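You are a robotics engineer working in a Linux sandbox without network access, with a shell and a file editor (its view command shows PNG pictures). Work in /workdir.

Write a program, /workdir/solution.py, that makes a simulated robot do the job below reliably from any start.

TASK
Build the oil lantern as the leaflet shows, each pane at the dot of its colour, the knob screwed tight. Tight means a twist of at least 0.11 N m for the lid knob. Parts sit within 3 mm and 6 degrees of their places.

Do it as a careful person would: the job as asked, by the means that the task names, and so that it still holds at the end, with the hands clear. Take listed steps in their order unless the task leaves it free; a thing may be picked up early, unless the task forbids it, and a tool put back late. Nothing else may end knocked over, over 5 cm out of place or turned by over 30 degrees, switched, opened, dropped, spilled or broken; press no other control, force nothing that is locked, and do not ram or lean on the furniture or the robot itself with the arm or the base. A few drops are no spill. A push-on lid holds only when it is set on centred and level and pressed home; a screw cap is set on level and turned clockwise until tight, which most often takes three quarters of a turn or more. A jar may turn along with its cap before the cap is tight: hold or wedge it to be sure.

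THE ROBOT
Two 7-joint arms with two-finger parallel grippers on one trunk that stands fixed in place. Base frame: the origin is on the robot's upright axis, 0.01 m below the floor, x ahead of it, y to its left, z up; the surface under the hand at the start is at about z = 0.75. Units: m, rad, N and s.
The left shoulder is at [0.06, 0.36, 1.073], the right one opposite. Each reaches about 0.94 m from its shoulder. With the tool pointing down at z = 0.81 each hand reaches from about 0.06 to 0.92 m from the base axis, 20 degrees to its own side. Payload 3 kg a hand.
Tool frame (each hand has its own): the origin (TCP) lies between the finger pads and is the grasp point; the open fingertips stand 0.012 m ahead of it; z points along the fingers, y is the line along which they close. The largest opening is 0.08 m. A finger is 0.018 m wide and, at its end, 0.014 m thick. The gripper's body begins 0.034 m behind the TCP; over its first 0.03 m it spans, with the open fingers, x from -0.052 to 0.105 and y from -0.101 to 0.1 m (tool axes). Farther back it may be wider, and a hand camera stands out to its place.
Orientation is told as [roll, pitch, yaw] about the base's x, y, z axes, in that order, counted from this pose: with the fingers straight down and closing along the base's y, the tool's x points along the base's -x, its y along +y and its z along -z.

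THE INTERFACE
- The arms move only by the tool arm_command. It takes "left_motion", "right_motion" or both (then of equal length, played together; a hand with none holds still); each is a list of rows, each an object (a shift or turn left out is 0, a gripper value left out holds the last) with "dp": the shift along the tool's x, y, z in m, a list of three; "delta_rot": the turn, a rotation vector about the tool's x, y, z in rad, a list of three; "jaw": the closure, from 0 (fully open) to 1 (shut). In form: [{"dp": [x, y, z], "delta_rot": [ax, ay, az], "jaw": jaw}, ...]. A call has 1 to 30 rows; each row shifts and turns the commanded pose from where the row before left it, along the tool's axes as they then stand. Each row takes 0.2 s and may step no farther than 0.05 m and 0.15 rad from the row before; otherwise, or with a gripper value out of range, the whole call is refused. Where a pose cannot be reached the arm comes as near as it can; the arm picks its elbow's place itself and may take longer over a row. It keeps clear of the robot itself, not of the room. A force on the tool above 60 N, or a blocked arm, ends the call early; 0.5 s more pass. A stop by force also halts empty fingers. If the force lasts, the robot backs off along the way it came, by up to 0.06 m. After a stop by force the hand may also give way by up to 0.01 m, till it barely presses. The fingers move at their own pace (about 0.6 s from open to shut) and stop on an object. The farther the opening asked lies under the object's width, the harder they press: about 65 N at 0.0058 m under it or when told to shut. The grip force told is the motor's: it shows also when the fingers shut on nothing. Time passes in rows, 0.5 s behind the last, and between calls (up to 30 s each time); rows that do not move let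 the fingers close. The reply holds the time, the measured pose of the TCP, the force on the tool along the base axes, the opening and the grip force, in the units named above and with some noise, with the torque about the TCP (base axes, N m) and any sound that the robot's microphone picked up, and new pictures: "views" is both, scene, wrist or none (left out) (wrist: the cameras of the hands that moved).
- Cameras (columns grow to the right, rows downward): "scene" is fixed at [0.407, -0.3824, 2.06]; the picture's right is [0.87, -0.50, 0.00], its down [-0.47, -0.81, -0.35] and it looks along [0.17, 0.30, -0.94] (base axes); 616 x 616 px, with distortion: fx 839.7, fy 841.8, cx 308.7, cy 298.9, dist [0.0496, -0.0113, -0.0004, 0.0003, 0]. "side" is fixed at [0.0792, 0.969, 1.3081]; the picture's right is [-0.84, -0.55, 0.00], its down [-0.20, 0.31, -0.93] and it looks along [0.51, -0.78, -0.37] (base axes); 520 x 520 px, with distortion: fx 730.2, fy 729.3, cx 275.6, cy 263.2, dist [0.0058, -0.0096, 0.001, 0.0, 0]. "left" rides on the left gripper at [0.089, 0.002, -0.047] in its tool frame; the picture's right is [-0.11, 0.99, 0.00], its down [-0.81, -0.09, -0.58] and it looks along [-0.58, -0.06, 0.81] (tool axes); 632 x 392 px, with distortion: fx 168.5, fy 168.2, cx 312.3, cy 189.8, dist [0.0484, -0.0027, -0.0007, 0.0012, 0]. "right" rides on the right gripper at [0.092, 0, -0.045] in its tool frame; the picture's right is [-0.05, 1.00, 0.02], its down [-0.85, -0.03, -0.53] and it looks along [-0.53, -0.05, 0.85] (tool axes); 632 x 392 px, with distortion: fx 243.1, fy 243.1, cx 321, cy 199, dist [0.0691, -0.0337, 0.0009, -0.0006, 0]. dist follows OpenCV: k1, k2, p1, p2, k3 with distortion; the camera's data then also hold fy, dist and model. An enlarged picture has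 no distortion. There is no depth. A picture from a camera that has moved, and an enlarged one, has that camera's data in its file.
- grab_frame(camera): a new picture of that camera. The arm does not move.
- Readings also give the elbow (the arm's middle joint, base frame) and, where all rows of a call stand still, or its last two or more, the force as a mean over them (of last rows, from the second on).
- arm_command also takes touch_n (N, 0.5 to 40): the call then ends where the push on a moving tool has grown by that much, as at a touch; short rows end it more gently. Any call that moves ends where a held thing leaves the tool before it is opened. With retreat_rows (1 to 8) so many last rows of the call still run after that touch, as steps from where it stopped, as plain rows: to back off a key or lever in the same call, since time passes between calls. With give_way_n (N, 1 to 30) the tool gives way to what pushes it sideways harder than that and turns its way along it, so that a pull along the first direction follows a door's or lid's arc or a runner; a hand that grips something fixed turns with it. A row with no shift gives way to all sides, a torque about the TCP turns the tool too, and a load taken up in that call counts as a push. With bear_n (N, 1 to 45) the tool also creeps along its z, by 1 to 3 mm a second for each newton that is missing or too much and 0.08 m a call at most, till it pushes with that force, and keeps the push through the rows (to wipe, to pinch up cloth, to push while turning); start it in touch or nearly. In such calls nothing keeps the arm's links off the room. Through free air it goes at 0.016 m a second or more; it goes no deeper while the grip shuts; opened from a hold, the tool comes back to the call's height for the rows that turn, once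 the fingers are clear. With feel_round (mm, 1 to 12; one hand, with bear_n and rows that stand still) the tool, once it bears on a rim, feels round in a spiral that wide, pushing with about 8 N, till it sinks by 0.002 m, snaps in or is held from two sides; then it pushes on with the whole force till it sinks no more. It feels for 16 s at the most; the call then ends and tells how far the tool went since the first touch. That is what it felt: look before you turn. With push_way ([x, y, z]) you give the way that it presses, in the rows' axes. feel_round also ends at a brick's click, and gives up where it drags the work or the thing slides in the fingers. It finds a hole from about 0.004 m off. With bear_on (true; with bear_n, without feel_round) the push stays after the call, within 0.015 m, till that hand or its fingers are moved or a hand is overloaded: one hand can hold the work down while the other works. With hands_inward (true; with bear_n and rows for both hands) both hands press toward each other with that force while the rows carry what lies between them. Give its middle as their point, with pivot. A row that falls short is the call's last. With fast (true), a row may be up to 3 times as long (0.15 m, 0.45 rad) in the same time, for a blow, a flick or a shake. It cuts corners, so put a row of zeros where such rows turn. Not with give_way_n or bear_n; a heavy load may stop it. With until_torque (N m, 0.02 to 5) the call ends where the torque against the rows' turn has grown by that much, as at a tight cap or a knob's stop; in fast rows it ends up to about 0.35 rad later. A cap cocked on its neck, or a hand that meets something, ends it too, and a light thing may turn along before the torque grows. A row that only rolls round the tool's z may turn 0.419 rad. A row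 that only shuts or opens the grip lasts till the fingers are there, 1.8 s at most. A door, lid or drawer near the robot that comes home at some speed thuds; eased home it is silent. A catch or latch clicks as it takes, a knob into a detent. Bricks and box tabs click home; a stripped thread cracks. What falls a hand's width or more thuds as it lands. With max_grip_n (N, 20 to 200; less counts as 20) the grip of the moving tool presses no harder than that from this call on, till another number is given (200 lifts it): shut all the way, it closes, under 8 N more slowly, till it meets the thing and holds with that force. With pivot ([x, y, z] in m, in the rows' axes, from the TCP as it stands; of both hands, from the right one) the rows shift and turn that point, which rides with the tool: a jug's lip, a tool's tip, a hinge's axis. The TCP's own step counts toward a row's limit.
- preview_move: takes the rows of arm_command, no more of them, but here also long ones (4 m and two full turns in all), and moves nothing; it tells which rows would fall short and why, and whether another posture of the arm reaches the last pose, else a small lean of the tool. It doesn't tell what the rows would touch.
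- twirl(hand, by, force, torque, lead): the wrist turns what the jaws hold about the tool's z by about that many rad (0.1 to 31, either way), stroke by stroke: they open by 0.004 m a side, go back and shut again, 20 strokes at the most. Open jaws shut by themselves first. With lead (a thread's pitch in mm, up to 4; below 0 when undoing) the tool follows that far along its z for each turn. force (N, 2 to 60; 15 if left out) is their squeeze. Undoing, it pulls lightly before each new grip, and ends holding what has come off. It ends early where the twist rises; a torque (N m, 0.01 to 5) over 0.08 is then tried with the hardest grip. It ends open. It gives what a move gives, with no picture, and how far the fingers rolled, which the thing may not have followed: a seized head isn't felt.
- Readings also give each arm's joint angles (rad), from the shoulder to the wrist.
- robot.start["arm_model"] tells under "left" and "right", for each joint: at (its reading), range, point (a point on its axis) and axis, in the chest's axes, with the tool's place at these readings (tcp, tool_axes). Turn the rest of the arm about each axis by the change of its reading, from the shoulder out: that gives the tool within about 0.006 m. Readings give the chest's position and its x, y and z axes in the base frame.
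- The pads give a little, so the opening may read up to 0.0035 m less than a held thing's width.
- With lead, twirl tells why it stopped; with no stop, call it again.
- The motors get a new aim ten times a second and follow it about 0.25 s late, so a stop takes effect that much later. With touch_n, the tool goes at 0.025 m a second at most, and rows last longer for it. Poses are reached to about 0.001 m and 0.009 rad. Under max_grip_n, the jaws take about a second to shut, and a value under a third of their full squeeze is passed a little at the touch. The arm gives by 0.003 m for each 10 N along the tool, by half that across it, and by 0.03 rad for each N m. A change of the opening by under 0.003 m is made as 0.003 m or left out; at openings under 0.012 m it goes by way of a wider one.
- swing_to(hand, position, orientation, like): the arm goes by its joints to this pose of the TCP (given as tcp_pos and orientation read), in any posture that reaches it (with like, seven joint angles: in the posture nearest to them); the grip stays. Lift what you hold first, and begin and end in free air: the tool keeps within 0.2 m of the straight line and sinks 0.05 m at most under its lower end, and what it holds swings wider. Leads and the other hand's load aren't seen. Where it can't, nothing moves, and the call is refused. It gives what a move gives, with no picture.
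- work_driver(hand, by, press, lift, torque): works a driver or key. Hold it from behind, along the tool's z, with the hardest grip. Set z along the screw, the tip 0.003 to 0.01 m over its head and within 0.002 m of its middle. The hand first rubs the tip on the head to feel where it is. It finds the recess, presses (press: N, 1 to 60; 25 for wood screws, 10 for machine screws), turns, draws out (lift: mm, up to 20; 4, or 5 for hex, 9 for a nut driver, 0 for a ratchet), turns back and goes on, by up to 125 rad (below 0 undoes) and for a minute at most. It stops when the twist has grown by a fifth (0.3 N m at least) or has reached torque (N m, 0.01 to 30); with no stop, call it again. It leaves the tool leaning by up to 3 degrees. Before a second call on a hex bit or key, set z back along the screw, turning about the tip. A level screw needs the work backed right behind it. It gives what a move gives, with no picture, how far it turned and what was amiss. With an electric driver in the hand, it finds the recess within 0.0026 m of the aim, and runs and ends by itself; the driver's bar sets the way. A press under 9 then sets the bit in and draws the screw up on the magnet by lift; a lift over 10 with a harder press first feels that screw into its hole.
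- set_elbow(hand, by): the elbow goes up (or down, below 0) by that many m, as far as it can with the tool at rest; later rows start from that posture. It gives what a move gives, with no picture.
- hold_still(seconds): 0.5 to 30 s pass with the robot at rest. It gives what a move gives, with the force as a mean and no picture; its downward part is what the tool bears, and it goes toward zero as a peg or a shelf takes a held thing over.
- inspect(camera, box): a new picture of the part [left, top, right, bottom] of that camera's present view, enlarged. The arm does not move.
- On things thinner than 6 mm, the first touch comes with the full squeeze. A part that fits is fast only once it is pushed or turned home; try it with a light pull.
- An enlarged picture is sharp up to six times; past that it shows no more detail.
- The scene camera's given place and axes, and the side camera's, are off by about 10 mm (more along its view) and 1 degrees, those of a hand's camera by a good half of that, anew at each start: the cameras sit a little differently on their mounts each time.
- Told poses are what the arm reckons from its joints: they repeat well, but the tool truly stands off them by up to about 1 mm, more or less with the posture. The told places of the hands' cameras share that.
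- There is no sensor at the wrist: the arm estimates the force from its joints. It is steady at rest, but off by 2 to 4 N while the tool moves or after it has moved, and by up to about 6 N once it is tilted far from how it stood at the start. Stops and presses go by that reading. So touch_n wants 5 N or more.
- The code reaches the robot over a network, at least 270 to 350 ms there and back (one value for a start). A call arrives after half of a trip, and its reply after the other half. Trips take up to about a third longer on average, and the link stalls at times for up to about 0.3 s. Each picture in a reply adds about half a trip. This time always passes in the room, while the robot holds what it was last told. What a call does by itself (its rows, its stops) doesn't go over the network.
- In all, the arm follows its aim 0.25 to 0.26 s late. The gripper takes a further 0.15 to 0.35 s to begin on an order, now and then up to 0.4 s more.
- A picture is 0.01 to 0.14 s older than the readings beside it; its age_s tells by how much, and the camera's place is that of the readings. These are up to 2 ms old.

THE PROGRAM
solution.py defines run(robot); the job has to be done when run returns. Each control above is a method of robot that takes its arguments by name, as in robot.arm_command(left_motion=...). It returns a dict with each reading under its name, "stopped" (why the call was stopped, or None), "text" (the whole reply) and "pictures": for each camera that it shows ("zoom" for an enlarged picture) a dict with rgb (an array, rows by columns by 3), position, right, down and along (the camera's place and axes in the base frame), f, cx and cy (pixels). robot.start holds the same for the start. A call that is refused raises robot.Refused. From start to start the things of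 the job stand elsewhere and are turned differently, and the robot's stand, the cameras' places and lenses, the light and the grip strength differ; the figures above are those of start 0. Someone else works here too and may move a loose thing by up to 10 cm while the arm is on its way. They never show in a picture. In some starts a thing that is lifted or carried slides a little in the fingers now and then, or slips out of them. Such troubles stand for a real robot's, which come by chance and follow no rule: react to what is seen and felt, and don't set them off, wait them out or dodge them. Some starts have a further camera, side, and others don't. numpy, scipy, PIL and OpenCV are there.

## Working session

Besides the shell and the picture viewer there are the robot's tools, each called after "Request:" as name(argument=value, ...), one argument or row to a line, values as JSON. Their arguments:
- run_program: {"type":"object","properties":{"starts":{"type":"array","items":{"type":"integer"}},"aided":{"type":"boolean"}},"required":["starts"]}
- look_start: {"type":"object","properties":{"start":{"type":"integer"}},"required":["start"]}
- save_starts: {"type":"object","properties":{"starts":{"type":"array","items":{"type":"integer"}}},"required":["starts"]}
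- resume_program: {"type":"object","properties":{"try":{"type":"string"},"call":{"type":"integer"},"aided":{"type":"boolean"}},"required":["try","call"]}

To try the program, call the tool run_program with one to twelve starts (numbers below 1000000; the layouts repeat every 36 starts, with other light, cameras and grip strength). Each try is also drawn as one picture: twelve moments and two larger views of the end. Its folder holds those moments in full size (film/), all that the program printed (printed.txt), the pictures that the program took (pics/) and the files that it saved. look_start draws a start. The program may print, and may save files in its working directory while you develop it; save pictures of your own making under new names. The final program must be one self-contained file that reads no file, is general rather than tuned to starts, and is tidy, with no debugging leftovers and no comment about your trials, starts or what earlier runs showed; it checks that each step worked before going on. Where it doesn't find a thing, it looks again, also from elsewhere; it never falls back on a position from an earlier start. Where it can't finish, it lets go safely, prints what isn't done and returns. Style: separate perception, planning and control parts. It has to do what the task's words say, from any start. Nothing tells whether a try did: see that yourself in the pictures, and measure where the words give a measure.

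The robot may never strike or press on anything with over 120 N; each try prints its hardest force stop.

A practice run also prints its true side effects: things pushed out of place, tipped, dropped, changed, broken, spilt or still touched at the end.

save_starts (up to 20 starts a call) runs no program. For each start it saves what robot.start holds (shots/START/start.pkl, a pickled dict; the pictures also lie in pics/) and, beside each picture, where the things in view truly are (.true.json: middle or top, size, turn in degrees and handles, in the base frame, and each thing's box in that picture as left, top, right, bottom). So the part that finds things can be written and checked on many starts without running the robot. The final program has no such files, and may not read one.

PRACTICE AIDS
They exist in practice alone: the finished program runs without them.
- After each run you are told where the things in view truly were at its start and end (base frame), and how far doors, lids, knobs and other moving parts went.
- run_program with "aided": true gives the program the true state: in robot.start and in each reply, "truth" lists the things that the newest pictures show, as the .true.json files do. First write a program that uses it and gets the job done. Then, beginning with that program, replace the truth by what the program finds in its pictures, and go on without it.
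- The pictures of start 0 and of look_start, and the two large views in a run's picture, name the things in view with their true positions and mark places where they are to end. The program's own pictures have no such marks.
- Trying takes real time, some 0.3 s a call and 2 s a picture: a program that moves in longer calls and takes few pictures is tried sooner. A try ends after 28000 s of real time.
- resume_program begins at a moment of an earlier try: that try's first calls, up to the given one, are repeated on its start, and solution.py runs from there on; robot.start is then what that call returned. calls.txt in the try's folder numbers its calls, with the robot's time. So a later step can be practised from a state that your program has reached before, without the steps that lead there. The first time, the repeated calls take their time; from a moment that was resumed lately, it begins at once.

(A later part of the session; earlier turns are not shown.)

```bash
cd /workdir && cat src/30_plan.py
```

```text
# ---------------------------------------------------------------------------
# Planning
# ---------------------------------------------------------------------------

SAFE_HEIGHT, CLUTTER_HEIGHT, FULL_STRETCH, MOST_TILT = 130 * MM, 85 * MM, 0.7165, 1.2
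# The left hand without its fingers, as the low and high corners of boxes in the tool frame (mm).
HAND_BOXES = [[(-24, -105, -108), (24, 105, -31)], [(-56, -24, -84), (-20, 24, -39)],
              [(20, -23, -92), (114, 23, -36)], [(-46, -46, -150), (46, 46, -100)],
              [(-28, 40, -150), (28, 90, -100)]]
# A finger's half width, thickness and stretch along the tool (mm), from its tip back.
FINGER_STEPS = [(9, 14, -7, 12), (10, 19, -15, -7), (10, 26, -33, -15)]

Plan = namedtuple("Plan", "cost hand part pinch grip seat")


def cost_of(plan):
    return plan.cost


def shoulder(hand):
    return np.array([0.06, 0.36 * HANDS[hand], 1.073])


def tool_pose(p, yaw=0.0, pitch=0.0):
    return Pose(p, rot(UP * yaw) @ rot(EY * pitch) @ DOWN)


def parking(hand):
    return tool_pose((0.29, 0.53 * HANDS[hand], 1.05), 0.5 * HANDS[hand])


def tool_yaw(pose):
    turn = pose.R @ DOWN
    return np.arctan2(turn[1, 0] - turn[0, 1], turn[0, 0] + turn[1, 1])


def tool_tilt(pose):
    return np.pi - pose.lean


def roll(hand, pose):
    """About how far the last joint stands from the middle of its range."""
    return wrap(tool_yaw(pose) - bearing(pose.p - shoulder(hand)) + HANDS[hand] * np.pi / 4)


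def wrist(hand, pose):
    return pose(0.088 * unit(level(pose.local(shoulder(hand)))) - 0.207 * UP)


def stretch(hand, pose):
    return norm(wrist(hand, pose) - shoulder(hand))


def drawn_in(hand, pose):
    """The pose, brought level toward the shoulder as far as it is out of reach."""
    excess = np.clip(stretch(hand, pose) - FULL_STRETCH, 0, 0.1)
    return pose.shifted(1.3 * excess * unit(level(shoulder(hand) - pose.p)))


def posture_cost(hand, pose):
    """How awkward a pose and the way up from it are for the arm; infinite if out of reach."""
    reach, turn = max(stretch(hand, pose), stretch(hand, pose.shifted(0.1 * UP))), roll(hand, pose)
    tilt = tool_tilt(pose)
    crossed = pose.p[1] * HANDS[hand] < -0.33
    if not 0.25 < reach < FULL_STRETCH or abs(turn) > 2.65 or tilt > MOST_TILT or crossed:
        return np.inf
    return (max(reach - 0.69, 0) / 0.02) ** 2 + (turn / 2.5) ** 4 + (tilt / 0.4) ** 2


def lookout(camera, point, distance, turn=0.0, pitch=0.0):
    """The tool pose from which a hand's camera has the point straight ahead."""
    tool = tool_pose((0, 0, 0), bearing(point - shoulder(camera.name)) + turn, pitch)
    return tool.shifted(point - (tool @ camera.mount)(UP * distance))


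def opening(part, pinch):
    return pinch.width * part.scale + pinch.play * MM


def last_drop(part, pinch, seat):
    """How far a part may have to sink by itself, where the fingers cannot follow it all the way."""
    if not seat.depth:
        return 12 * MM * (pinch in FALLEN_PINCHES[part.shape])
    return max(seat.depth + 6 - pinch.tips, 0) * part.scale * pinch.edgewise


def way_out(tool):
    """The steepest way in which open jaws leave what lies between them."""
    return unit(UP - tool.R[2, 1] * tool.R[:, 1])


def upright_grips(part, fineness):
    for pinch in PINCHES.get(part.shape, ()):
        pitches = np.arange(-52.5, 53, 7.5 / fineness) * DEG
        for yaw, pitch in itertools.product(pinch.yaws, pitches):
            # The middle of the pads' ends lies on the part's axis, their lowest corner at the tips.
            corner = (4 * np.cos(pitch) + 9 * abs(np.sin(pitch))) * MM
            touch = np.array([*pinch.aside, pinch.tips]) * part.scale + UP * corner
            yield pinch.cost + 2 * abs(pitch), pinch, tool_pose(touch, yaw * DEG, pitch) @ Pose(-8 * MM * UP)


def fallen_grips(part, fineness):
    cloud, floor = part.cloud, part.floor
    spin = bearing(part.pose.R[2]) * (part.shape.round or part.shape is POST)
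    for pinch in FALLEN_PINCHES.get(part.shape, ()):
        bulk = Bulk("left", opening(part, pinch))
        tips = bulk.corners[bulk.corners[:, 2] > 0]
        for yaw, pitch in itertools.product(pinch.yaws, np.arange(-180, 180, 15 / fineness)):
            frame = part.frame(UP * pinch.tips, spin + yaw * DEG) @ Pose(np.r_[pinch.aside, 0] * part.scale)
            tool = frame @ tool_pose(0 * UP, 0, pitch * DEG) @ Pose(-3 * MM * UP)
            tool = tool.shifted(UP * max(floor + 0.1 * MM - tool(tips)[:, 2].min(), 0))
            off_middle = abs(tool.local(frame.p) / MM - 3 * UP) / (9, 1.5, 9)
            if tool_tilt(tool) < MOST_TILT and abs(tool.R[2, 1]) < 0.7 and off_middle.max() < 0.95:
                passing = (tool.shifted(way_out(tool) * out * MM) for out in (0, 20, 40, 60))
                if all(bulk.gaps(pose, cloud).min() > 2 * MM for pose in passing):
                    yield 2 * off_middle.max() + 4 * abs(tool.R[2, 1]), pinch, part.pose.inverse() @ tool


def grips(part, fineness=1):
    """Ways to hold a part, as (cost, pinch, tool pose in the part's frame), the plainest first."""
    return sorted((fallen_grips if part.lies else upright_grips)(part, fineness), key=lambda way: way[0])


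class Bulk:
    """The space that a hand takes up, with its jaws at an opening and with what it carries."""

    def __init__(self, hand, width, load=()):
        boxes = [np.sort(np.multiply(box, (1, HANDS[hand], 1)), axis=0) * MM for box in HAND_BOXES]
        for (half, thick, back, front), side in itertools.product(FINGER_STEPS, (-1, 1)):
            box = np.array([(-half, 0, back), (half, thick, front)]) * MM + EY * width / 2
            boxes.append(np.sort(box * (1, side, 1), axis=0))
        if len(load):
            boxes.append([load.min(0), load.max(0)])
        self.hand, self.boxes = hand, np.array(boxes)
        self.corners = np.vstack([list(itertools.product(*box.T)) for box in self.boxes])

    def balls(self, pose):
        """The middles of balls that cover the wrist and the end of the forearm, and their radius."""
        middle = wrist(self.hand, pose)
        back = unit(shoulder(self.hand) - middle)
        inward = HANDS[self.hand] * unit(np.cross(back, pose.R[:, 2]))
        return middle + np.array([0 * back, 0.075 * inward, 0.11 * back]), 0.056

    def lowest(self, pose):
        middles, radius = self.balls(pose)
        return min(pose(self.corners)[:, 2].min(), middles[:, 2].min() - radius)

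    def gaps(self, pose, points):
        """How far each of the points is from the hand."""
        local, (middles, radius) = pose.local(points)[:, None], self.balls(pose)
        outside = local - np.clip(local, self.boxes[:, 0], self.boxes[:, 1])
        return np.minimum(norm(outside).min(1), norm(points[:, None] - middles).min(1) - radius)


class Room:
    """The things that a hand has to keep clear of: all in the world but the given parts."""

    FAR = 50 * MM

    def __init__(self, world, *without):
        parts = world.others(*without)
        self.table, self.mishaps = world.table, world.mishaps
        self.clutter = world.clutter + UP * CLUTTER_HEIGHT
        self.clouds = [part.cloud for part in parts]
        self.middles = np.array([part.middle for part in parts]).reshape(-1, 3)
        self.extents = np.array([part.extent for part in parts])
        self.margins = np.array([12 * MM * (part is world.leaflet) for part in parts])

    def gaps(self, bulk, pose, below=FAR):
        """The room left to each thing, but for what lies more than so far below the hand."""
        gaps, lowest = bulk.gaps(pose, self.middles) - self.extents, bulk.lowest(pose)
        for k in np.flatnonzero(gaps < self.FAR):
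            cloud = self.clouds[k]
            gaps[k] = bulk.gaps(pose, cloud[cloud[:, 2] > lowest - below]).min(initial=1.0)
        return np.append(gaps - self.margins, np.sign(lowest - self.table))

    def cost(self, bulk, pose):
        gaps = self.gaps(bulk, pose, below=0)
        if gaps.min() <= 0:
            return np.inf
        gaps = gaps[gaps < self.FAR]
        clutter = bulk.gaps(pose, self.clutter[norm(self.clutter - pose.p) < 0.2]).clip(0)
        again = [(norm(pose.p - other.p) / 0.03) ** 2 + (pose.angle_to(other) / 0.5) ** 2
                 for other in self.mishaps]
        return (np.sum(np.exp(-gaps / (4 * MM)) + 0.3 * np.exp(-gaps / (15 * MM)))
                + 1.2 * np.log1p(np.exp(-clutter / (10 * MM)).sum()) + 3 * np.exp(-np.array(again)).sum())

    def easiest(self, bulk, poses, limit=np.inf):
        """The cost and index of the best of these tool poses, if that is under the limit."""
        postures = [posture_cost(bulk.hand, pose) for pose in poses]
        choice = (np.inf, 0)
        for k in np.argsort(postures):
            if postures[k] < min(choice[0], limit):
                choice = min(choice, (postures[k] + self.cost(bulk, poses[k]), k))
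        return choice

    def hover(self, bulk, pose):
        """The pose, raised till the hand is well over everything."""
        pose = pose.shifted(UP * max(self.table + SAFE_HEIGHT - bulk.lowest(pose), 0))
        while self.gaps(bulk, drawn_in(bulk.hand, pose)).min() < 25 * MM:
            pose = pose.shifted(10 * MM * UP)
        return drawn_in(bulk.hand, pose)

    def route(self, bulk, start, goal):
        """Poses that lead up from the start, across in free air, and down to the goal."""
        def raised(pose):
            return drawn_in(hand, pose.shifted(UP * max(height - pose.p[2], 0)))

        hand = bulk.hand
        turn = sum(sign * (roll(hand, pose) + bearing(pose.p - shoulder(hand)))
                   for sign, pose in ((1, goal), (-1, start)))
        unturned = goal @ Pose(R=rot(UP * turn))
        length = norm(level(goal.p - start.p)) + 0.12 * (abs(turn) + start.angle_to(unturned))
        across = [start.toward(unturned, share) @ Pose(R=rot(-UP * turn * share))
                  for share in np.linspace(0, 1, int(length / (35 * MM)) + 2)]
        height = min(start.p[2], goal.p[2])
        if length > 20 * MM:
            height = max(self.hover(bulk, Pose(level(pose.p) + UP * height, pose.R)).p[2] for pose in across)
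        lift = start.shifted(UP * np.clip(height - start.p[2], 0, 0.1))
        return [drawn_in(hand, lift)] + [raised(pose) for pose in across] + [goal]


class Planner:
    """Chooses which part goes where, by which hand and with which grip."""

    DETOUR, DROP = 4, 20

    def __init__(self, world):
        self.world = world

    def direct(self, part, seat, limit=np.inf, fineness=1):
        """The best plan that takes the part to the seat in one go."""
        room, plan = Room(self.world, part), Plan(limit, None, part, None, None, seat)
        turns = symmetries(0 if part.shape.round and not part.lies else part.turns, fineness)
        goals = [seat.pose @ turn for turn in symmetries(seat.turns)]
        for (cost, pinch, grip), hand in itertools.product(grips(part, fineness), HANDS):
            drop = last_drop(part, pinch, seat)
            cost += self.DROP * (drop * seat.depth > 0)
            if cost < plan.cost:
                bulk, held = Bulk(hand, opening(part, pinch)), [turn @ grip for turn in turns]
                picking, k = room.easiest(bulk, [part.pose @ pose for pose in held], plan.cost - cost)
                cost += picking
                if cost < plan.cost:
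                    ends = [goal.shifted(UP * drop) @ held[k] for goal in goals]
                    cost += room.easiest(bulk, ends, plan.cost - cost)[0]
                    plan = min(plan, Plan(cost, hand, part, pinch, held[k], seat), key=cost_of)
        return plan

    def placing(self, arm, seat):
        """The cost and the turn with which the part that the arm holds goes best into the seat."""
        part, turns = arm.held, symmetries(seat.turns)
        end = seat.pose.shifted(UP * last_drop(part, arm.pinch, seat))
        cost, k = Room(self.world, part).easiest(Bulk(arm.hand, opening(part, arm.pinch)),
                                                 [end @ turn @ arm.grip for turn in turns])
        return cost, turns[k]

    def free_places(self, part):
        world = self.world
        taken = level(np.vstack([other.cloud for other in world.others(part)] + [world.clutter]))
        spots = [Pose((x, y, world.table)) for x in np.arange(0.45, 0.7, 0.04)
                 for y in np.arange(-0.32, 0.33, 0.04)]
        finds = [(min(norm(taken - level(spot.p)).min(), 0.15) - abs(spot.p[1]) / 10, spot) for spot in spots]
        return [spot.p for room, spot in distinct(finds, 0.12)[:4] if room > part.extent + 8 * MM]

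    def stands(self, part):
        """Free seats in which the part can stand for a while."""
        if self.world.slots_for(part):
            return self.world.free(self.world.slots_for(part))
        return [Seat.on_table(part.resting(place, UPRIGHT)) for place in self.free_places(part)]

    def rests(self, part):
        """Free seats in which the part can stay for a while, standing or lying as it is."""
        if not part.lies:
            return self.stands(part)
        spin = (np.pi / 2 - bearing(part.pose.R[2])) * (part.shape is not PANE)
        return [Seat.on_table(part.resting(place, rot(-UP * yaw * DEG) @ FLAT @ rot(UP * spin)))
                for place in self.free_places(part)[:3] for yaw in (90, 45, 135)]

    def by_rest(self, part, seat, limit, fineness=1, meanwhile=()):
        """The best first leg to a rest, at the cost of both; meanwhile, other parts move to seats."""
        plan = Plan(limit, None, part, None, None, seat)
        for rest in self.rests(part) if limit > self.DETOUR else ():
            with self.world.supposing([*meanwhile, (part, rest)]):
                second = self.direct(part, seat, plan.cost - self.DETOUR)
            if second.hand:
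                first = self.direct(part, rest, plan.cost - self.DETOUR - second.cost, fineness)
                if first.hand:
                    plan = first._replace(cost=first.cost + second.cost + self.DETOUR)
        return plan

    def choose(self, wants):
        """The best next move toward one of the wants (part, seat), by way of a rest if need be."""
        plan = Plan(np.inf, *[None] * 5)
        for fineness in (1, 3):
            for way, (part, seat) in itertools.product((self.direct, self.by_rest), wants):
                plan = min(plan, way(part, seat, plan.cost, fineness), key=cost_of)
            if plan.hand:
                return plan
        raise NoWay(f"no hand can bring the {wants[0][0].name} to its place")

    def forethought(self, part, seat, meanwhile):
        """A plan that sets the part elsewhere now, if what is built meanwhile would hem it in."""
        with self.world.supposing(meanwhile):
            later = self.by_rest(part, seat, self.direct(part, seat).cost).cost
        return self.by_rest(part, seat, later - 1, meanwhile=meanwhile)
```

```bash
cd /workdir && cat src/40_arm.py src/50_scout.py
```

```text
# ---------------------------------------------------------------------------
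# Control
# ---------------------------------------------------------------------------

FULL_OPENING = 80 * MM
# Under a push the commanded pose lies deeper than the tool, and the tool creeps outward (m/N).
SINKING, CREEP = 0.55 * MM, 0.11 * MM


def rows_between(start, end, step, turn_step=0.14):
    turn = rotvec(start.R.T @ end.R)
    count = int(max(norm(end.p - start.p) / step, norm(turn) / turn_step)) + 1
    return [{"dp": ((end.p - start.p) @ start.toward(end, k / count).R / count).tolist(),
             "delta_rot": (turn / count).tolist()} for k in range(count)]


class Arm:
    """One arm: its readings, its commanded pose (aim), and the part that it holds in its grip."""

    def __init__(self, robot, hand):
        self.robot, self.hand = robot, hand
        self.held = self.grip = self.pinch = None
        self.note(robot.start, astray=True)
        self.camera = Camera(robot, hand, self)

    def note(self, reply, astray):
        """Takes in the readings, and notices when the held part is gone."""
        position, angles, self.width, self.torque, self.elbow = (
            np.array(reply[f"{self.hand}_{name}"], float)
            for name in ("tcp_pos", "orientation", "width", "wrist_torque", "elbow"))
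        self.pose = Pose(position, Rotation.from_euler("xyz", angles).as_matrix() @ DOWN)
        if astray:
            self.aim_anew()
        if self.held:
            self.held.pose = self.pose @ self.grip.inverse()
            if self.width < max(self.pinch.width * self.held.scale - 6 * MM, 1 * MM):
                part, self.held = self.held, None
                raise Lost(part)

    def aim_anew(self):
        self.aim, self.arrivals = self.pose, 1

    def call(self, control, **arguments):
        """Runs one of the robot's controls; tells whether it was stopped."""
        try:
            reply = control(**arguments)
        except self.robot.Refused as refusal:
            raise Trouble(f"the {self.hand} arm refused: {refusal}") from None
        self.note(reply, astray=reply["stopped"] or "feel_round" in arguments)
        return bool(reply["stopped"])

    def bulk(self, width=None):
        load = self.grip.local(self.held.at(Pose()).cloud) if self.held else ()
        return Bulk(self.hand, self.width if width is None else width, load)

    def command(self, rows, **options):
        """Plays the rows; tells whether they were cut short."""
        return any(self.call(self.robot.arm_command, **{f"{self.hand}_motion": rows[k:k + 30]}, **options)
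                   for k in range(0, len(rows), 30))

    def follow(self, poses, step=45 * MM, width=None, **options):
        """Goes through the poses, setting the jaws after the first; tells whether it was stopped."""
        legs = [rows_between(start, end, step) for start, end in zip([self.aim, *poses], poses)]
        if width is not None:
            legs[1][0]["jaw"] = 1 - min(width / FULL_OPENING, 1)
        self.aim = poses[-1]
        return self.command(sum(legs, []), **options)

    def move(self, *poses, **options):
        """Goes through the poses in free air."""
        if self.follow(poses, **options):
            raise Trouble(f"the {self.hand} hand met something on its way")
        off = norm(self.pose.p - self.aim.p) > 2.5 * MM or self.pose.angle_to(self.aim) > 1.2 * DEG
        self.arrivals = 1 if off else min(self.arrivals + 1, 8)
        self.aim = self.aim.toward(self.pose, 1 / self.arrivals)
        if norm(self.pose.p - poses[-1].p) > 8 * MM or self.pose.angle_to(poses[-1]) > 3 * DEG:
            raise Trouble(f"the {self.hand} hand falls short")

    def raise_elbow(self):
        """Brings the elbow back up if it has wandered to a side, where joints run into their ends."""
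        sideways = unit(np.cross(UP, wrist(self.hand, self.pose) - shoulder(self.hand)))
        for _ in range(2):
            if abs((self.elbow - shoulder(self.hand)) @ sideways) > 50 * MM:
                self.call(self.robot.set_elbow, hand=self.hand, by=0.3)

    def settle(self, pose, within):
        """Goes to a nearby pose, and closer if need be."""
        for _ in range(3):
            self.move(pose, step=20 * MM)
            if norm(level(self.pose.p - pose.p)) < within:
                return

    def touch(self, pose, force=6, step=3 * MM):
        """Goes slowly down toward the pose till it meets something; tells whether it did."""
        met = self.follow([Pose(level(pose.p) + UP * self.aim.p[2], pose.R), pose], step, touch_n=force)
        if met:
            self.aim = Pose(level(pose.p) + UP * self.pose.p[2], pose.R)
        return met

    def lower(self, pose):
        """Goes down to the pose, ready to stop at anything in the way."""
        if self.touch(pose, 9, 5 * MM) and self.pose.p[2] > pose.p[2] + 2 * MM:
            raise Trouble(f"the {self.hand} hand met something below it")

    def dip(self, pose, deeper):
        """Goes straight to the pose, and so much deeper if nothing stops the fingertips."""
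        self.follow([pose, pose.shifted(-UP * deeper)], 2.5 * MM, touch_n=5)
        if norm(self.pose.p - pose.p) > 5 * MM:
            raise Trouble(f"the {self.hand} hand met something below it")

    def feel(self, force, width):
        """Presses down and feels round for the way in."""
        self.command([{}, {}], bear_n=force, feel_round=width / MM,
                     push_way=(-UP @ self.aim.R).tolist())

    @contextmanager
    def bearing_down(self, force):
        """For a while, presses the tool straight down where it stands."""
        place = self.pose.p
        shift = -CREEP * force * unit(level(place - shoulder(self.hand)))
        for _ in range(2):
            self.command([{"dp": (shift @ self.aim.R / 4).tolist()}] * 4 + [{}], bear_n=force)
            self.aim, shift = self.aim.shifted(shift), level(place - self.pose.p)
        self.aim = self.aim.shifted(-UP * SINKING * force)
        try:
            yield
        finally:
            self.follow([Pose(level(place) + UP * self.pose.p[2], self.aim.R)], step=4 * MM)

    def wring(self, angle, **options):
        """Rolls the tool clockwise; tells the torque that is read against that."""
        count = int(abs(angle) / 0.4) + 1
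        self.aim = self.aim @ Pose(R=rot(UP * angle))
        self.command([{"delta_rot": [0, 0, angle / count]}] * count, **options)
        return self.torque[2]

    def open(self, width):
        self.held = None
        self.command([{"jaw": 1 - min(width / FULL_OPENING, 1)}])

    def let_go(self, width, shift=0.0):
        """Takes the push off what is gripped and shifts it, then opens the jaws and rises."""
        self.settle(Pose(self.pose.p + shift + 0.3 * MM * UP, self.aim.R), 0.5 * MM)
        self.open(width)
        self.move(self.aim.shifted(35 * MM * UP), step=9 * MM)

    def shut(self, part, pinch):
        """Grips the part, and makes sure that something of its width is between the pads."""
        self.command([{"jaw": 1}], max_grip_n=pinch.force)
        if not -3.5 * MM < self.width - pinch.width * part.scale < 1.5 * MM or self.width < MM:
            self.open(opening(part, pinch))
            raise Trouble(f"the grip missed the {part.name}")

    def hold(self, part, pinch):
        self.shut(part, pinch)
        self.held, self.pinch, self.grip = part, pinch, part.pose.inverse() @ self.pose


# ---------------------------------------------------------------------------
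# Job
# ---------------------------------------------------------------------------

WORK_AREA = np.array([0.65, 0, 0]), np.array([0.36, 0.62])
# Ways for a hand to look at a point: the camera's distance, and the turn and pitch of the hand.
GAUGING = [(0.38, 0, 0), (0.27, 0.9, -0.3), (0.24, 1.4, 0.1), (0.24, 2.1, 0.5), (0.24, 2.9, 0.6),
           (0.29, 0, -0.4), (0.24, -2.9, 0.6), (0.24, -2.1, 0.5), (0.24, -1.4, 0.1), (0.27, -0.9, -0.3)]
FROM_SIDES = [(0.29, 1.3, 0.15), (0.29, 0, 0.1), (0.29, -1.3, 0.15)]
FROM_ABOVE = (0.38, 0, 0.3)
SEARCHING = [(0.5, 0.38), (0.76, 0.38), (0.74, 0.1), (0.5, 0.1)]


class Body:
    """The robot as a whole: moves one hand at a time through the room."""

    def __init__(self, robot, world):
        self.world, self.scene = world, Camera(robot, "scene")
        self.arms = {hand: Arm(robot, hand) for hand in HANDS}

    def nearest(self, point):
        return min(self.arms.values(), key=lambda arm: norm(point - shoulder(arm.hand)))

    def carry(self, arm, goal, width=None):
        route = Room(self.world, arm.held).route(arm.bulk(width), arm.aim, goal)
        arm.move(*route, width=width)
        arm.raise_elbow()

    def park(self, but=None):
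        for arm in self.arms.values():
            if arm is not but and norm(arm.aim.p - parking(arm.hand).p) > 20 * MM:
                self.carry(arm, parking(arm.hand))

    def go(self, arm, goal, width=None):
        self.park(but=arm)
        self.carry(arm, goal, width)

    def go_over(self, arm, pose, width=None):
        self.go(arm, Room(self.world, arm.held).hover(arm.bulk(width), pose), width)

    def look_at(self, arm, point, distance, turn, pitch):
        """Points a hand's camera at the point, from nearer the shoulder if need be; False if it can't."""
        bulk, room = arm.bulk(FULL_OPENING), Room(self.world)
        homeward = unit(np.cross(UP, shoulder(arm.hand) - point))
        for lean, farther in ((0, 0), (0.05, 0.04), (0.2, 0.02), (0.35, 0.05), (0.5, 0.08)):
            pose = lookout(arm.camera, point, distance + farther, turn, pitch).turned(homeward * lean, point)
            if (posture_cost(arm.hand, pose) < 6 and room.gaps(bulk, pose).min() > 40 * MM
                    and bulk.lowest(pose) > self.world.table + SAFE_HEIGHT):
                with suppress(Trouble):
                    self.go(arm, pose, FULL_OPENING)
                    return True
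        return False


class Scout:
    """Finds the parts and keeps track of them; those that are doubted may have fallen over."""

    def __init__(self, body, world):
        self.body, self.world = body, world
        self.ruled_out, self.doubted = {part: [] for part in world.kit}, set()

    def frames(self):
        """Whole pictures of the work area, first from the scene camera, then from the hands."""
        self.body.park()
        yield self.body.scene, self.body.scene.frame(), WORK_AREA
        for arm, (x, y) in itertools.product(self.body.arms.values(), SEARCHING):
            middle = np.array([x, y * HANDS[arm.hand], 0])
            if self.body.look_at(arm, middle + UP * self.world.table, *FROM_ABOVE):
                yield arm.camera, arm.camera.frame(), (middle, 0.22)

    def sight_base(self, camera, guess, doubt):
        """A view of the base, its support there, and the base as it appears in it."""
        view = camera.zoom(guess, doubt + 5 * MM)
        sight = guess.middle - view.pose.p
        finds = [spot([view], guess.at(guess.pose.shifted(sight * share)), np.arange(-4, 5, 2) * DEG,
                      doubt, 2 * MM)[0] for share in np.linspace(-1, 1, 7) * doubt / 0.4]
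        seen = guess.at(best(finds)[1])
        free = freedom((3, 3, norm(sight) * 30), (1, 1, 2), view.pose.R)
        for reach in (4 * MM, 1.5 * MM):
            seen.pose = fit([view], seen, free, reach=reach)
        return view, support(view, seen), seen

    def first_sight(self):
        world = self.world
        for camera, frame, (middle, half) in self.frames():
            if not camera.arm:
                world.leaflet.pose = find_leaflet(frame, world.table)
            guesses = [Part("base", BASE, Pose(middle + UP * world.table), scale * MM)
                       for scale in (0.94, 0.98, 1.02, 1.06, 1.1)]
            _, pose, guess = best([(*spot([frame], guess, yaws_of(guess, 3 * MM), half, 3 * MM)[0], guess)
                                   for guess in guesses])
            view, score, seen = self.sight_base(camera, guess.at(pose), 15 * MM)
            if score > BASE.sure:
                return guess.at(pose), (camera, view, seen)
        raise Trouble("the base is not to be seen")

    def find_base(self):
        """Finds the base, its size and the colours of its dots, and gauges the cameras on it."""
        world, colours = self.world, []
        guess, sight = self.first_sight()
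        gauge = Gauge(guess)

        def take_in(camera, view, seen):
            base = gauge.add(camera, view, seen)
            world.found(world.base, base.pose)
            world.table, view.white = base.pose.p[2], camera.white
            world.resize(base.scale)
            colours.append(dot_colours(view, seen))

        take_in(*sight)
        for arm in self.body.arms.values():
            before = len(colours)
            for way in GAUGING:
                if self.body.look_at(arm, world.base.middle, *way):
                    doubt = (40 if len(colours) < before + 2 else 12) * MM
                    view, score, seen = self.sight_base(arm.camera, world.base, doubt)
                    if score > BASE.sure:
                        take_in(arm.camera, view, seen)
            if len(colours) < before + 4:
                raise Trouble(f"the {arm.hand} camera does not show the base well enough")
        world.dots = np.median(colours, axis=0)

    def survey(self):
        """Seeks the things that are missing, after a check on where the other loose ones are."""
        world = self.world
        if not world.missing:
            return
        if world.dots is None:
            self.find_base()
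        for camera, frame, area in self.frames():
            if not camera.arm:
                world.leaflet.pose = find_leaflet(frame, world.table)
                for part in world.others(world.leaflet):
                    if not part.seat and not world.load(part) and not self.sees(camera, part, 8 * MM):
                        world.missing.append(part)
            for part in world.kit:
                for turn in STANCES[part.shape][0][:None if part in self.doubted else 1]:
                    if part in world.missing:
                        self.seek(camera, frame, area, part, turn)
            if not world.missing:
                return
        self.doubted.update(world.missing)
        self.ruled_out[world.missing[0]].clear()
        raise Trouble(f"the {world.missing[0].name} is not to be seen")

    def seek(self, camera, frame, area, part, turn):
        """Takes a closer look at the places in a whole picture that look most like the part."""
        world = self.world
        model, others = world.looks(part)
        model = model.resting(area[0] + UP * world.table, rot(UP * part.pose.yaw) @ turn)
        cell = np.clip(model.radius / 25, 1.6 * MM, 2.5 * MM)
        taken = level(np.vstack([other.cloud for other in others] + self.ruled_out[part]))
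        room = 0.8 * min(model.shape.high[:2]) * part.scale
        places = spot([frame], model, yaws_of(model, 1.5 * cell), area[1], cell, 20)
        places = [place for place in (model.at(pose) for _, pose in places)
                  if norm(taken - level(place.middle)).min() > room and not world.behind_leaflet(place.middle)]
        finds = [(part.shape.sure + 0.15, None)]
        for place in places[:5]:
            view = camera.zoom(place, 20 * MM)
            score, pose = recognise(view, place, others, 6 * MM, 20 * DEG)
            finds.append((score, self.by_dots(view, pose) if part is world.base else pose))
            if score > 0.72:
                break
        if best(finds)[1]:
            world.found(part, best(finds)[1])

    def by_dots(self, view, pose):
        """Of the six ways round that the base may stand in this pose, the one that its dots show."""
        def agreement(pose):
            return np.sum(chroma(dot_colours(view, self.world.base.at(pose))) * chroma(self.world.dots))

        return max((pose @ turn for turn in symmetries(6)), key=agreement)

    def map_clutter(self):
        """Notes where things stand that do not belong to the kit."""
        world, body = self.world, self.body
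        body.park()
        views = [body.scene.frame()]
        for arm in body.arms.values():
            outermost = max(world.kit, key=lambda part: part.pose.p[1] * HANDS[arm.hand])
            if body.look_at(arm, np.array([0.68, outermost.pose.p[1], world.table]), *FROM_ABOVE):
                views.append(arm.camera.frame())
        world.clutter = np.vstack([find_clutter(view, world.table, world.others()) for view in views])

    def name_panes(self):
        """Tells the panes' colours, from above and from a few sides."""
        world, rack = self.world, self.world.pane_rack

        def tints(camera):
            view = camera.zoom(world.looks(rack)[0], 10 * MM)
            return [tint(view, pane, world.others(pane)) for pane in world.panes]

        arm, colours = self.body.nearest(rack.pose.p), []
        for turn in (-0.9, -0.3, 0.3, 0.9):
            if self.body.look_at(arm, rack.middle, 0.33, turn, -0.15):
                if self.sees(arm.camera, rack, 40 * MM, 5 * DEG):
                    colours.append(tints(arm.camera))
        if len(colours) < 2:
            raise Lost(rack)
        for pane, colour in zip(world.panes, name_colours(np.median(colours, axis=0))):
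            pane.name = f"{colour} pane"

    def sees(self, camera, part, half=0.0, turn=0.0):
        """Whether the part is about where it is believed to be; a hand's camera notes where exactly."""
        model, others = self.world.looks(part)
        score, pose = recognise(camera.zoom(model, half + 5 * MM), model, others, half, turn)
        if score > part.shape.sure and camera.arm:
            self.world.move(part, pose)
        return score > part.shape.sure

    def locate(self, camera, part, half=0.0, turn=0.0):
        """Measures where a part is, after the thing that it stands in."""
        root = part.root
        if not (self.sees(camera, root, 8 * MM, 15 * DEG) or self.sees(camera, root, 25 * MM, 20 * DEG)):
            raise Lost(root)
        if part is not root and not any(self.sees(camera, part, half + more, turn) for more in (0, 4 * MM)):
            raise Lost(part)

    def check_grip(self, arm):
        """Measures how the held part sits in the hand."""
        model, others = self.world.looks(arm.held)
        slid = model.at(model.pose.shifted(arm.pose.R[:, 2] * model.extent / 4))
        view = arm.camera.zoom(slid, 8 * MM + model.extent / 3)
        score, pose = recognise_held(view, model.at(arm.pose @ arm.grip.inverse()), arm.pose, others)
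        if score > 0.3:
            arm.held.pose, arm.grip = pose, pose.inverse() @ arm.pose

    def find_again(self, part, seats):
        """Finds a part that was moved or has slipped: near its last place, or else anywhere."""
        while not self.look_round(part, seats):
            self.ruled_out[part].append(part.middle)
            self.doubted.add(part)
            self.world.missing.append(part)
            self.survey()

    def from_sides(self, part, margin):
        arm = self.body.nearest(part.middle)
        return [arm.camera.zoom(part, margin) for way in FROM_SIDES if self.body.look_at(arm, part.middle, *way)]

    def look_round(self, part, seats):
        """Seeks the part round its last place, from several sides: in one of the seats, or loose."""
        world, place = self.world, level(part.middle)
        world.found(part, part.pose)
        model, others = world.looks(part)
        views = self.from_sides(model.resting(place + UP * world.table, model.pose.R), 0.11)
        if not views or any(self.sits_in(views, part, seat) for seat in world.free(seats)):
            return bool(views)
        finds = []
        for turns in STANCES[part.shape]:
            if not finds or best(finds)[0] < 0.7:
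                starts = [model.resting(place + UP * top, rot(UP * part.pose.yaw) @ turn)
                          for top in world.tops_near(part) for turn in turns]
                finds += search(views, starts, others, 0.12)
        return any(self.confirm(part, pose) for score, pose in distinct(finds, 20 * MM)[:2] if score > 0.3)

    def sits_in(self, views, part, seat):
        """Whether the views show the part in the seat."""
        world, root = self.world, seat.holder.root
        if norm(level(seat.pose.p - part.middle)) > 50 * MM:
            return False
        model, others = world.looks(root)
        world.move(root, fit(views, model, freedom((2, 2, 1), (0, 0, 2)), others, reach=4 * MM))
        model = Part(part.name, part.shape, seat.nearest(part.pose), part.scale, seat)
        if part.rolled and not seat.turns:
            model.shape = ROD
        score, pose = best(recognise_from_sides(views, start, world.others(part)) for start in model.leanings())
        if score > model.shape.sure and seat.holds(pose):
            world.found(part, pose, seat)
        return part.seat is seat

    def confirm(self, part, pose):
        """Whether close views show the loose part about in this pose, with one end up or the other."""
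        model, others = self.world.looks(part)
        model.pose = pose
        views = self.from_sides(model, 12 * MM)
        ends = [pose, pose.turned(np.pi * pose.R[:, 0], model.middle)][:1 + model.shape.round]
        score, model.pose = best([(0, pose)] + [recognise_from_sides(views, model.at(end), others)
                                                for end in ends if views])
        if score < model.shape.sure + 0.08:
            return False
        if part.shape is PANE and model.pose.R[2, 2] < 0:
            model.pose = model.pose.turned(np.pi * model.pose.R[:, 1], model.middle)
        pose = settled(model, self.world.table)
        self.world.found(part, self.by_dots(views[0], pose) if part is self.world.base else pose)
        return True
```

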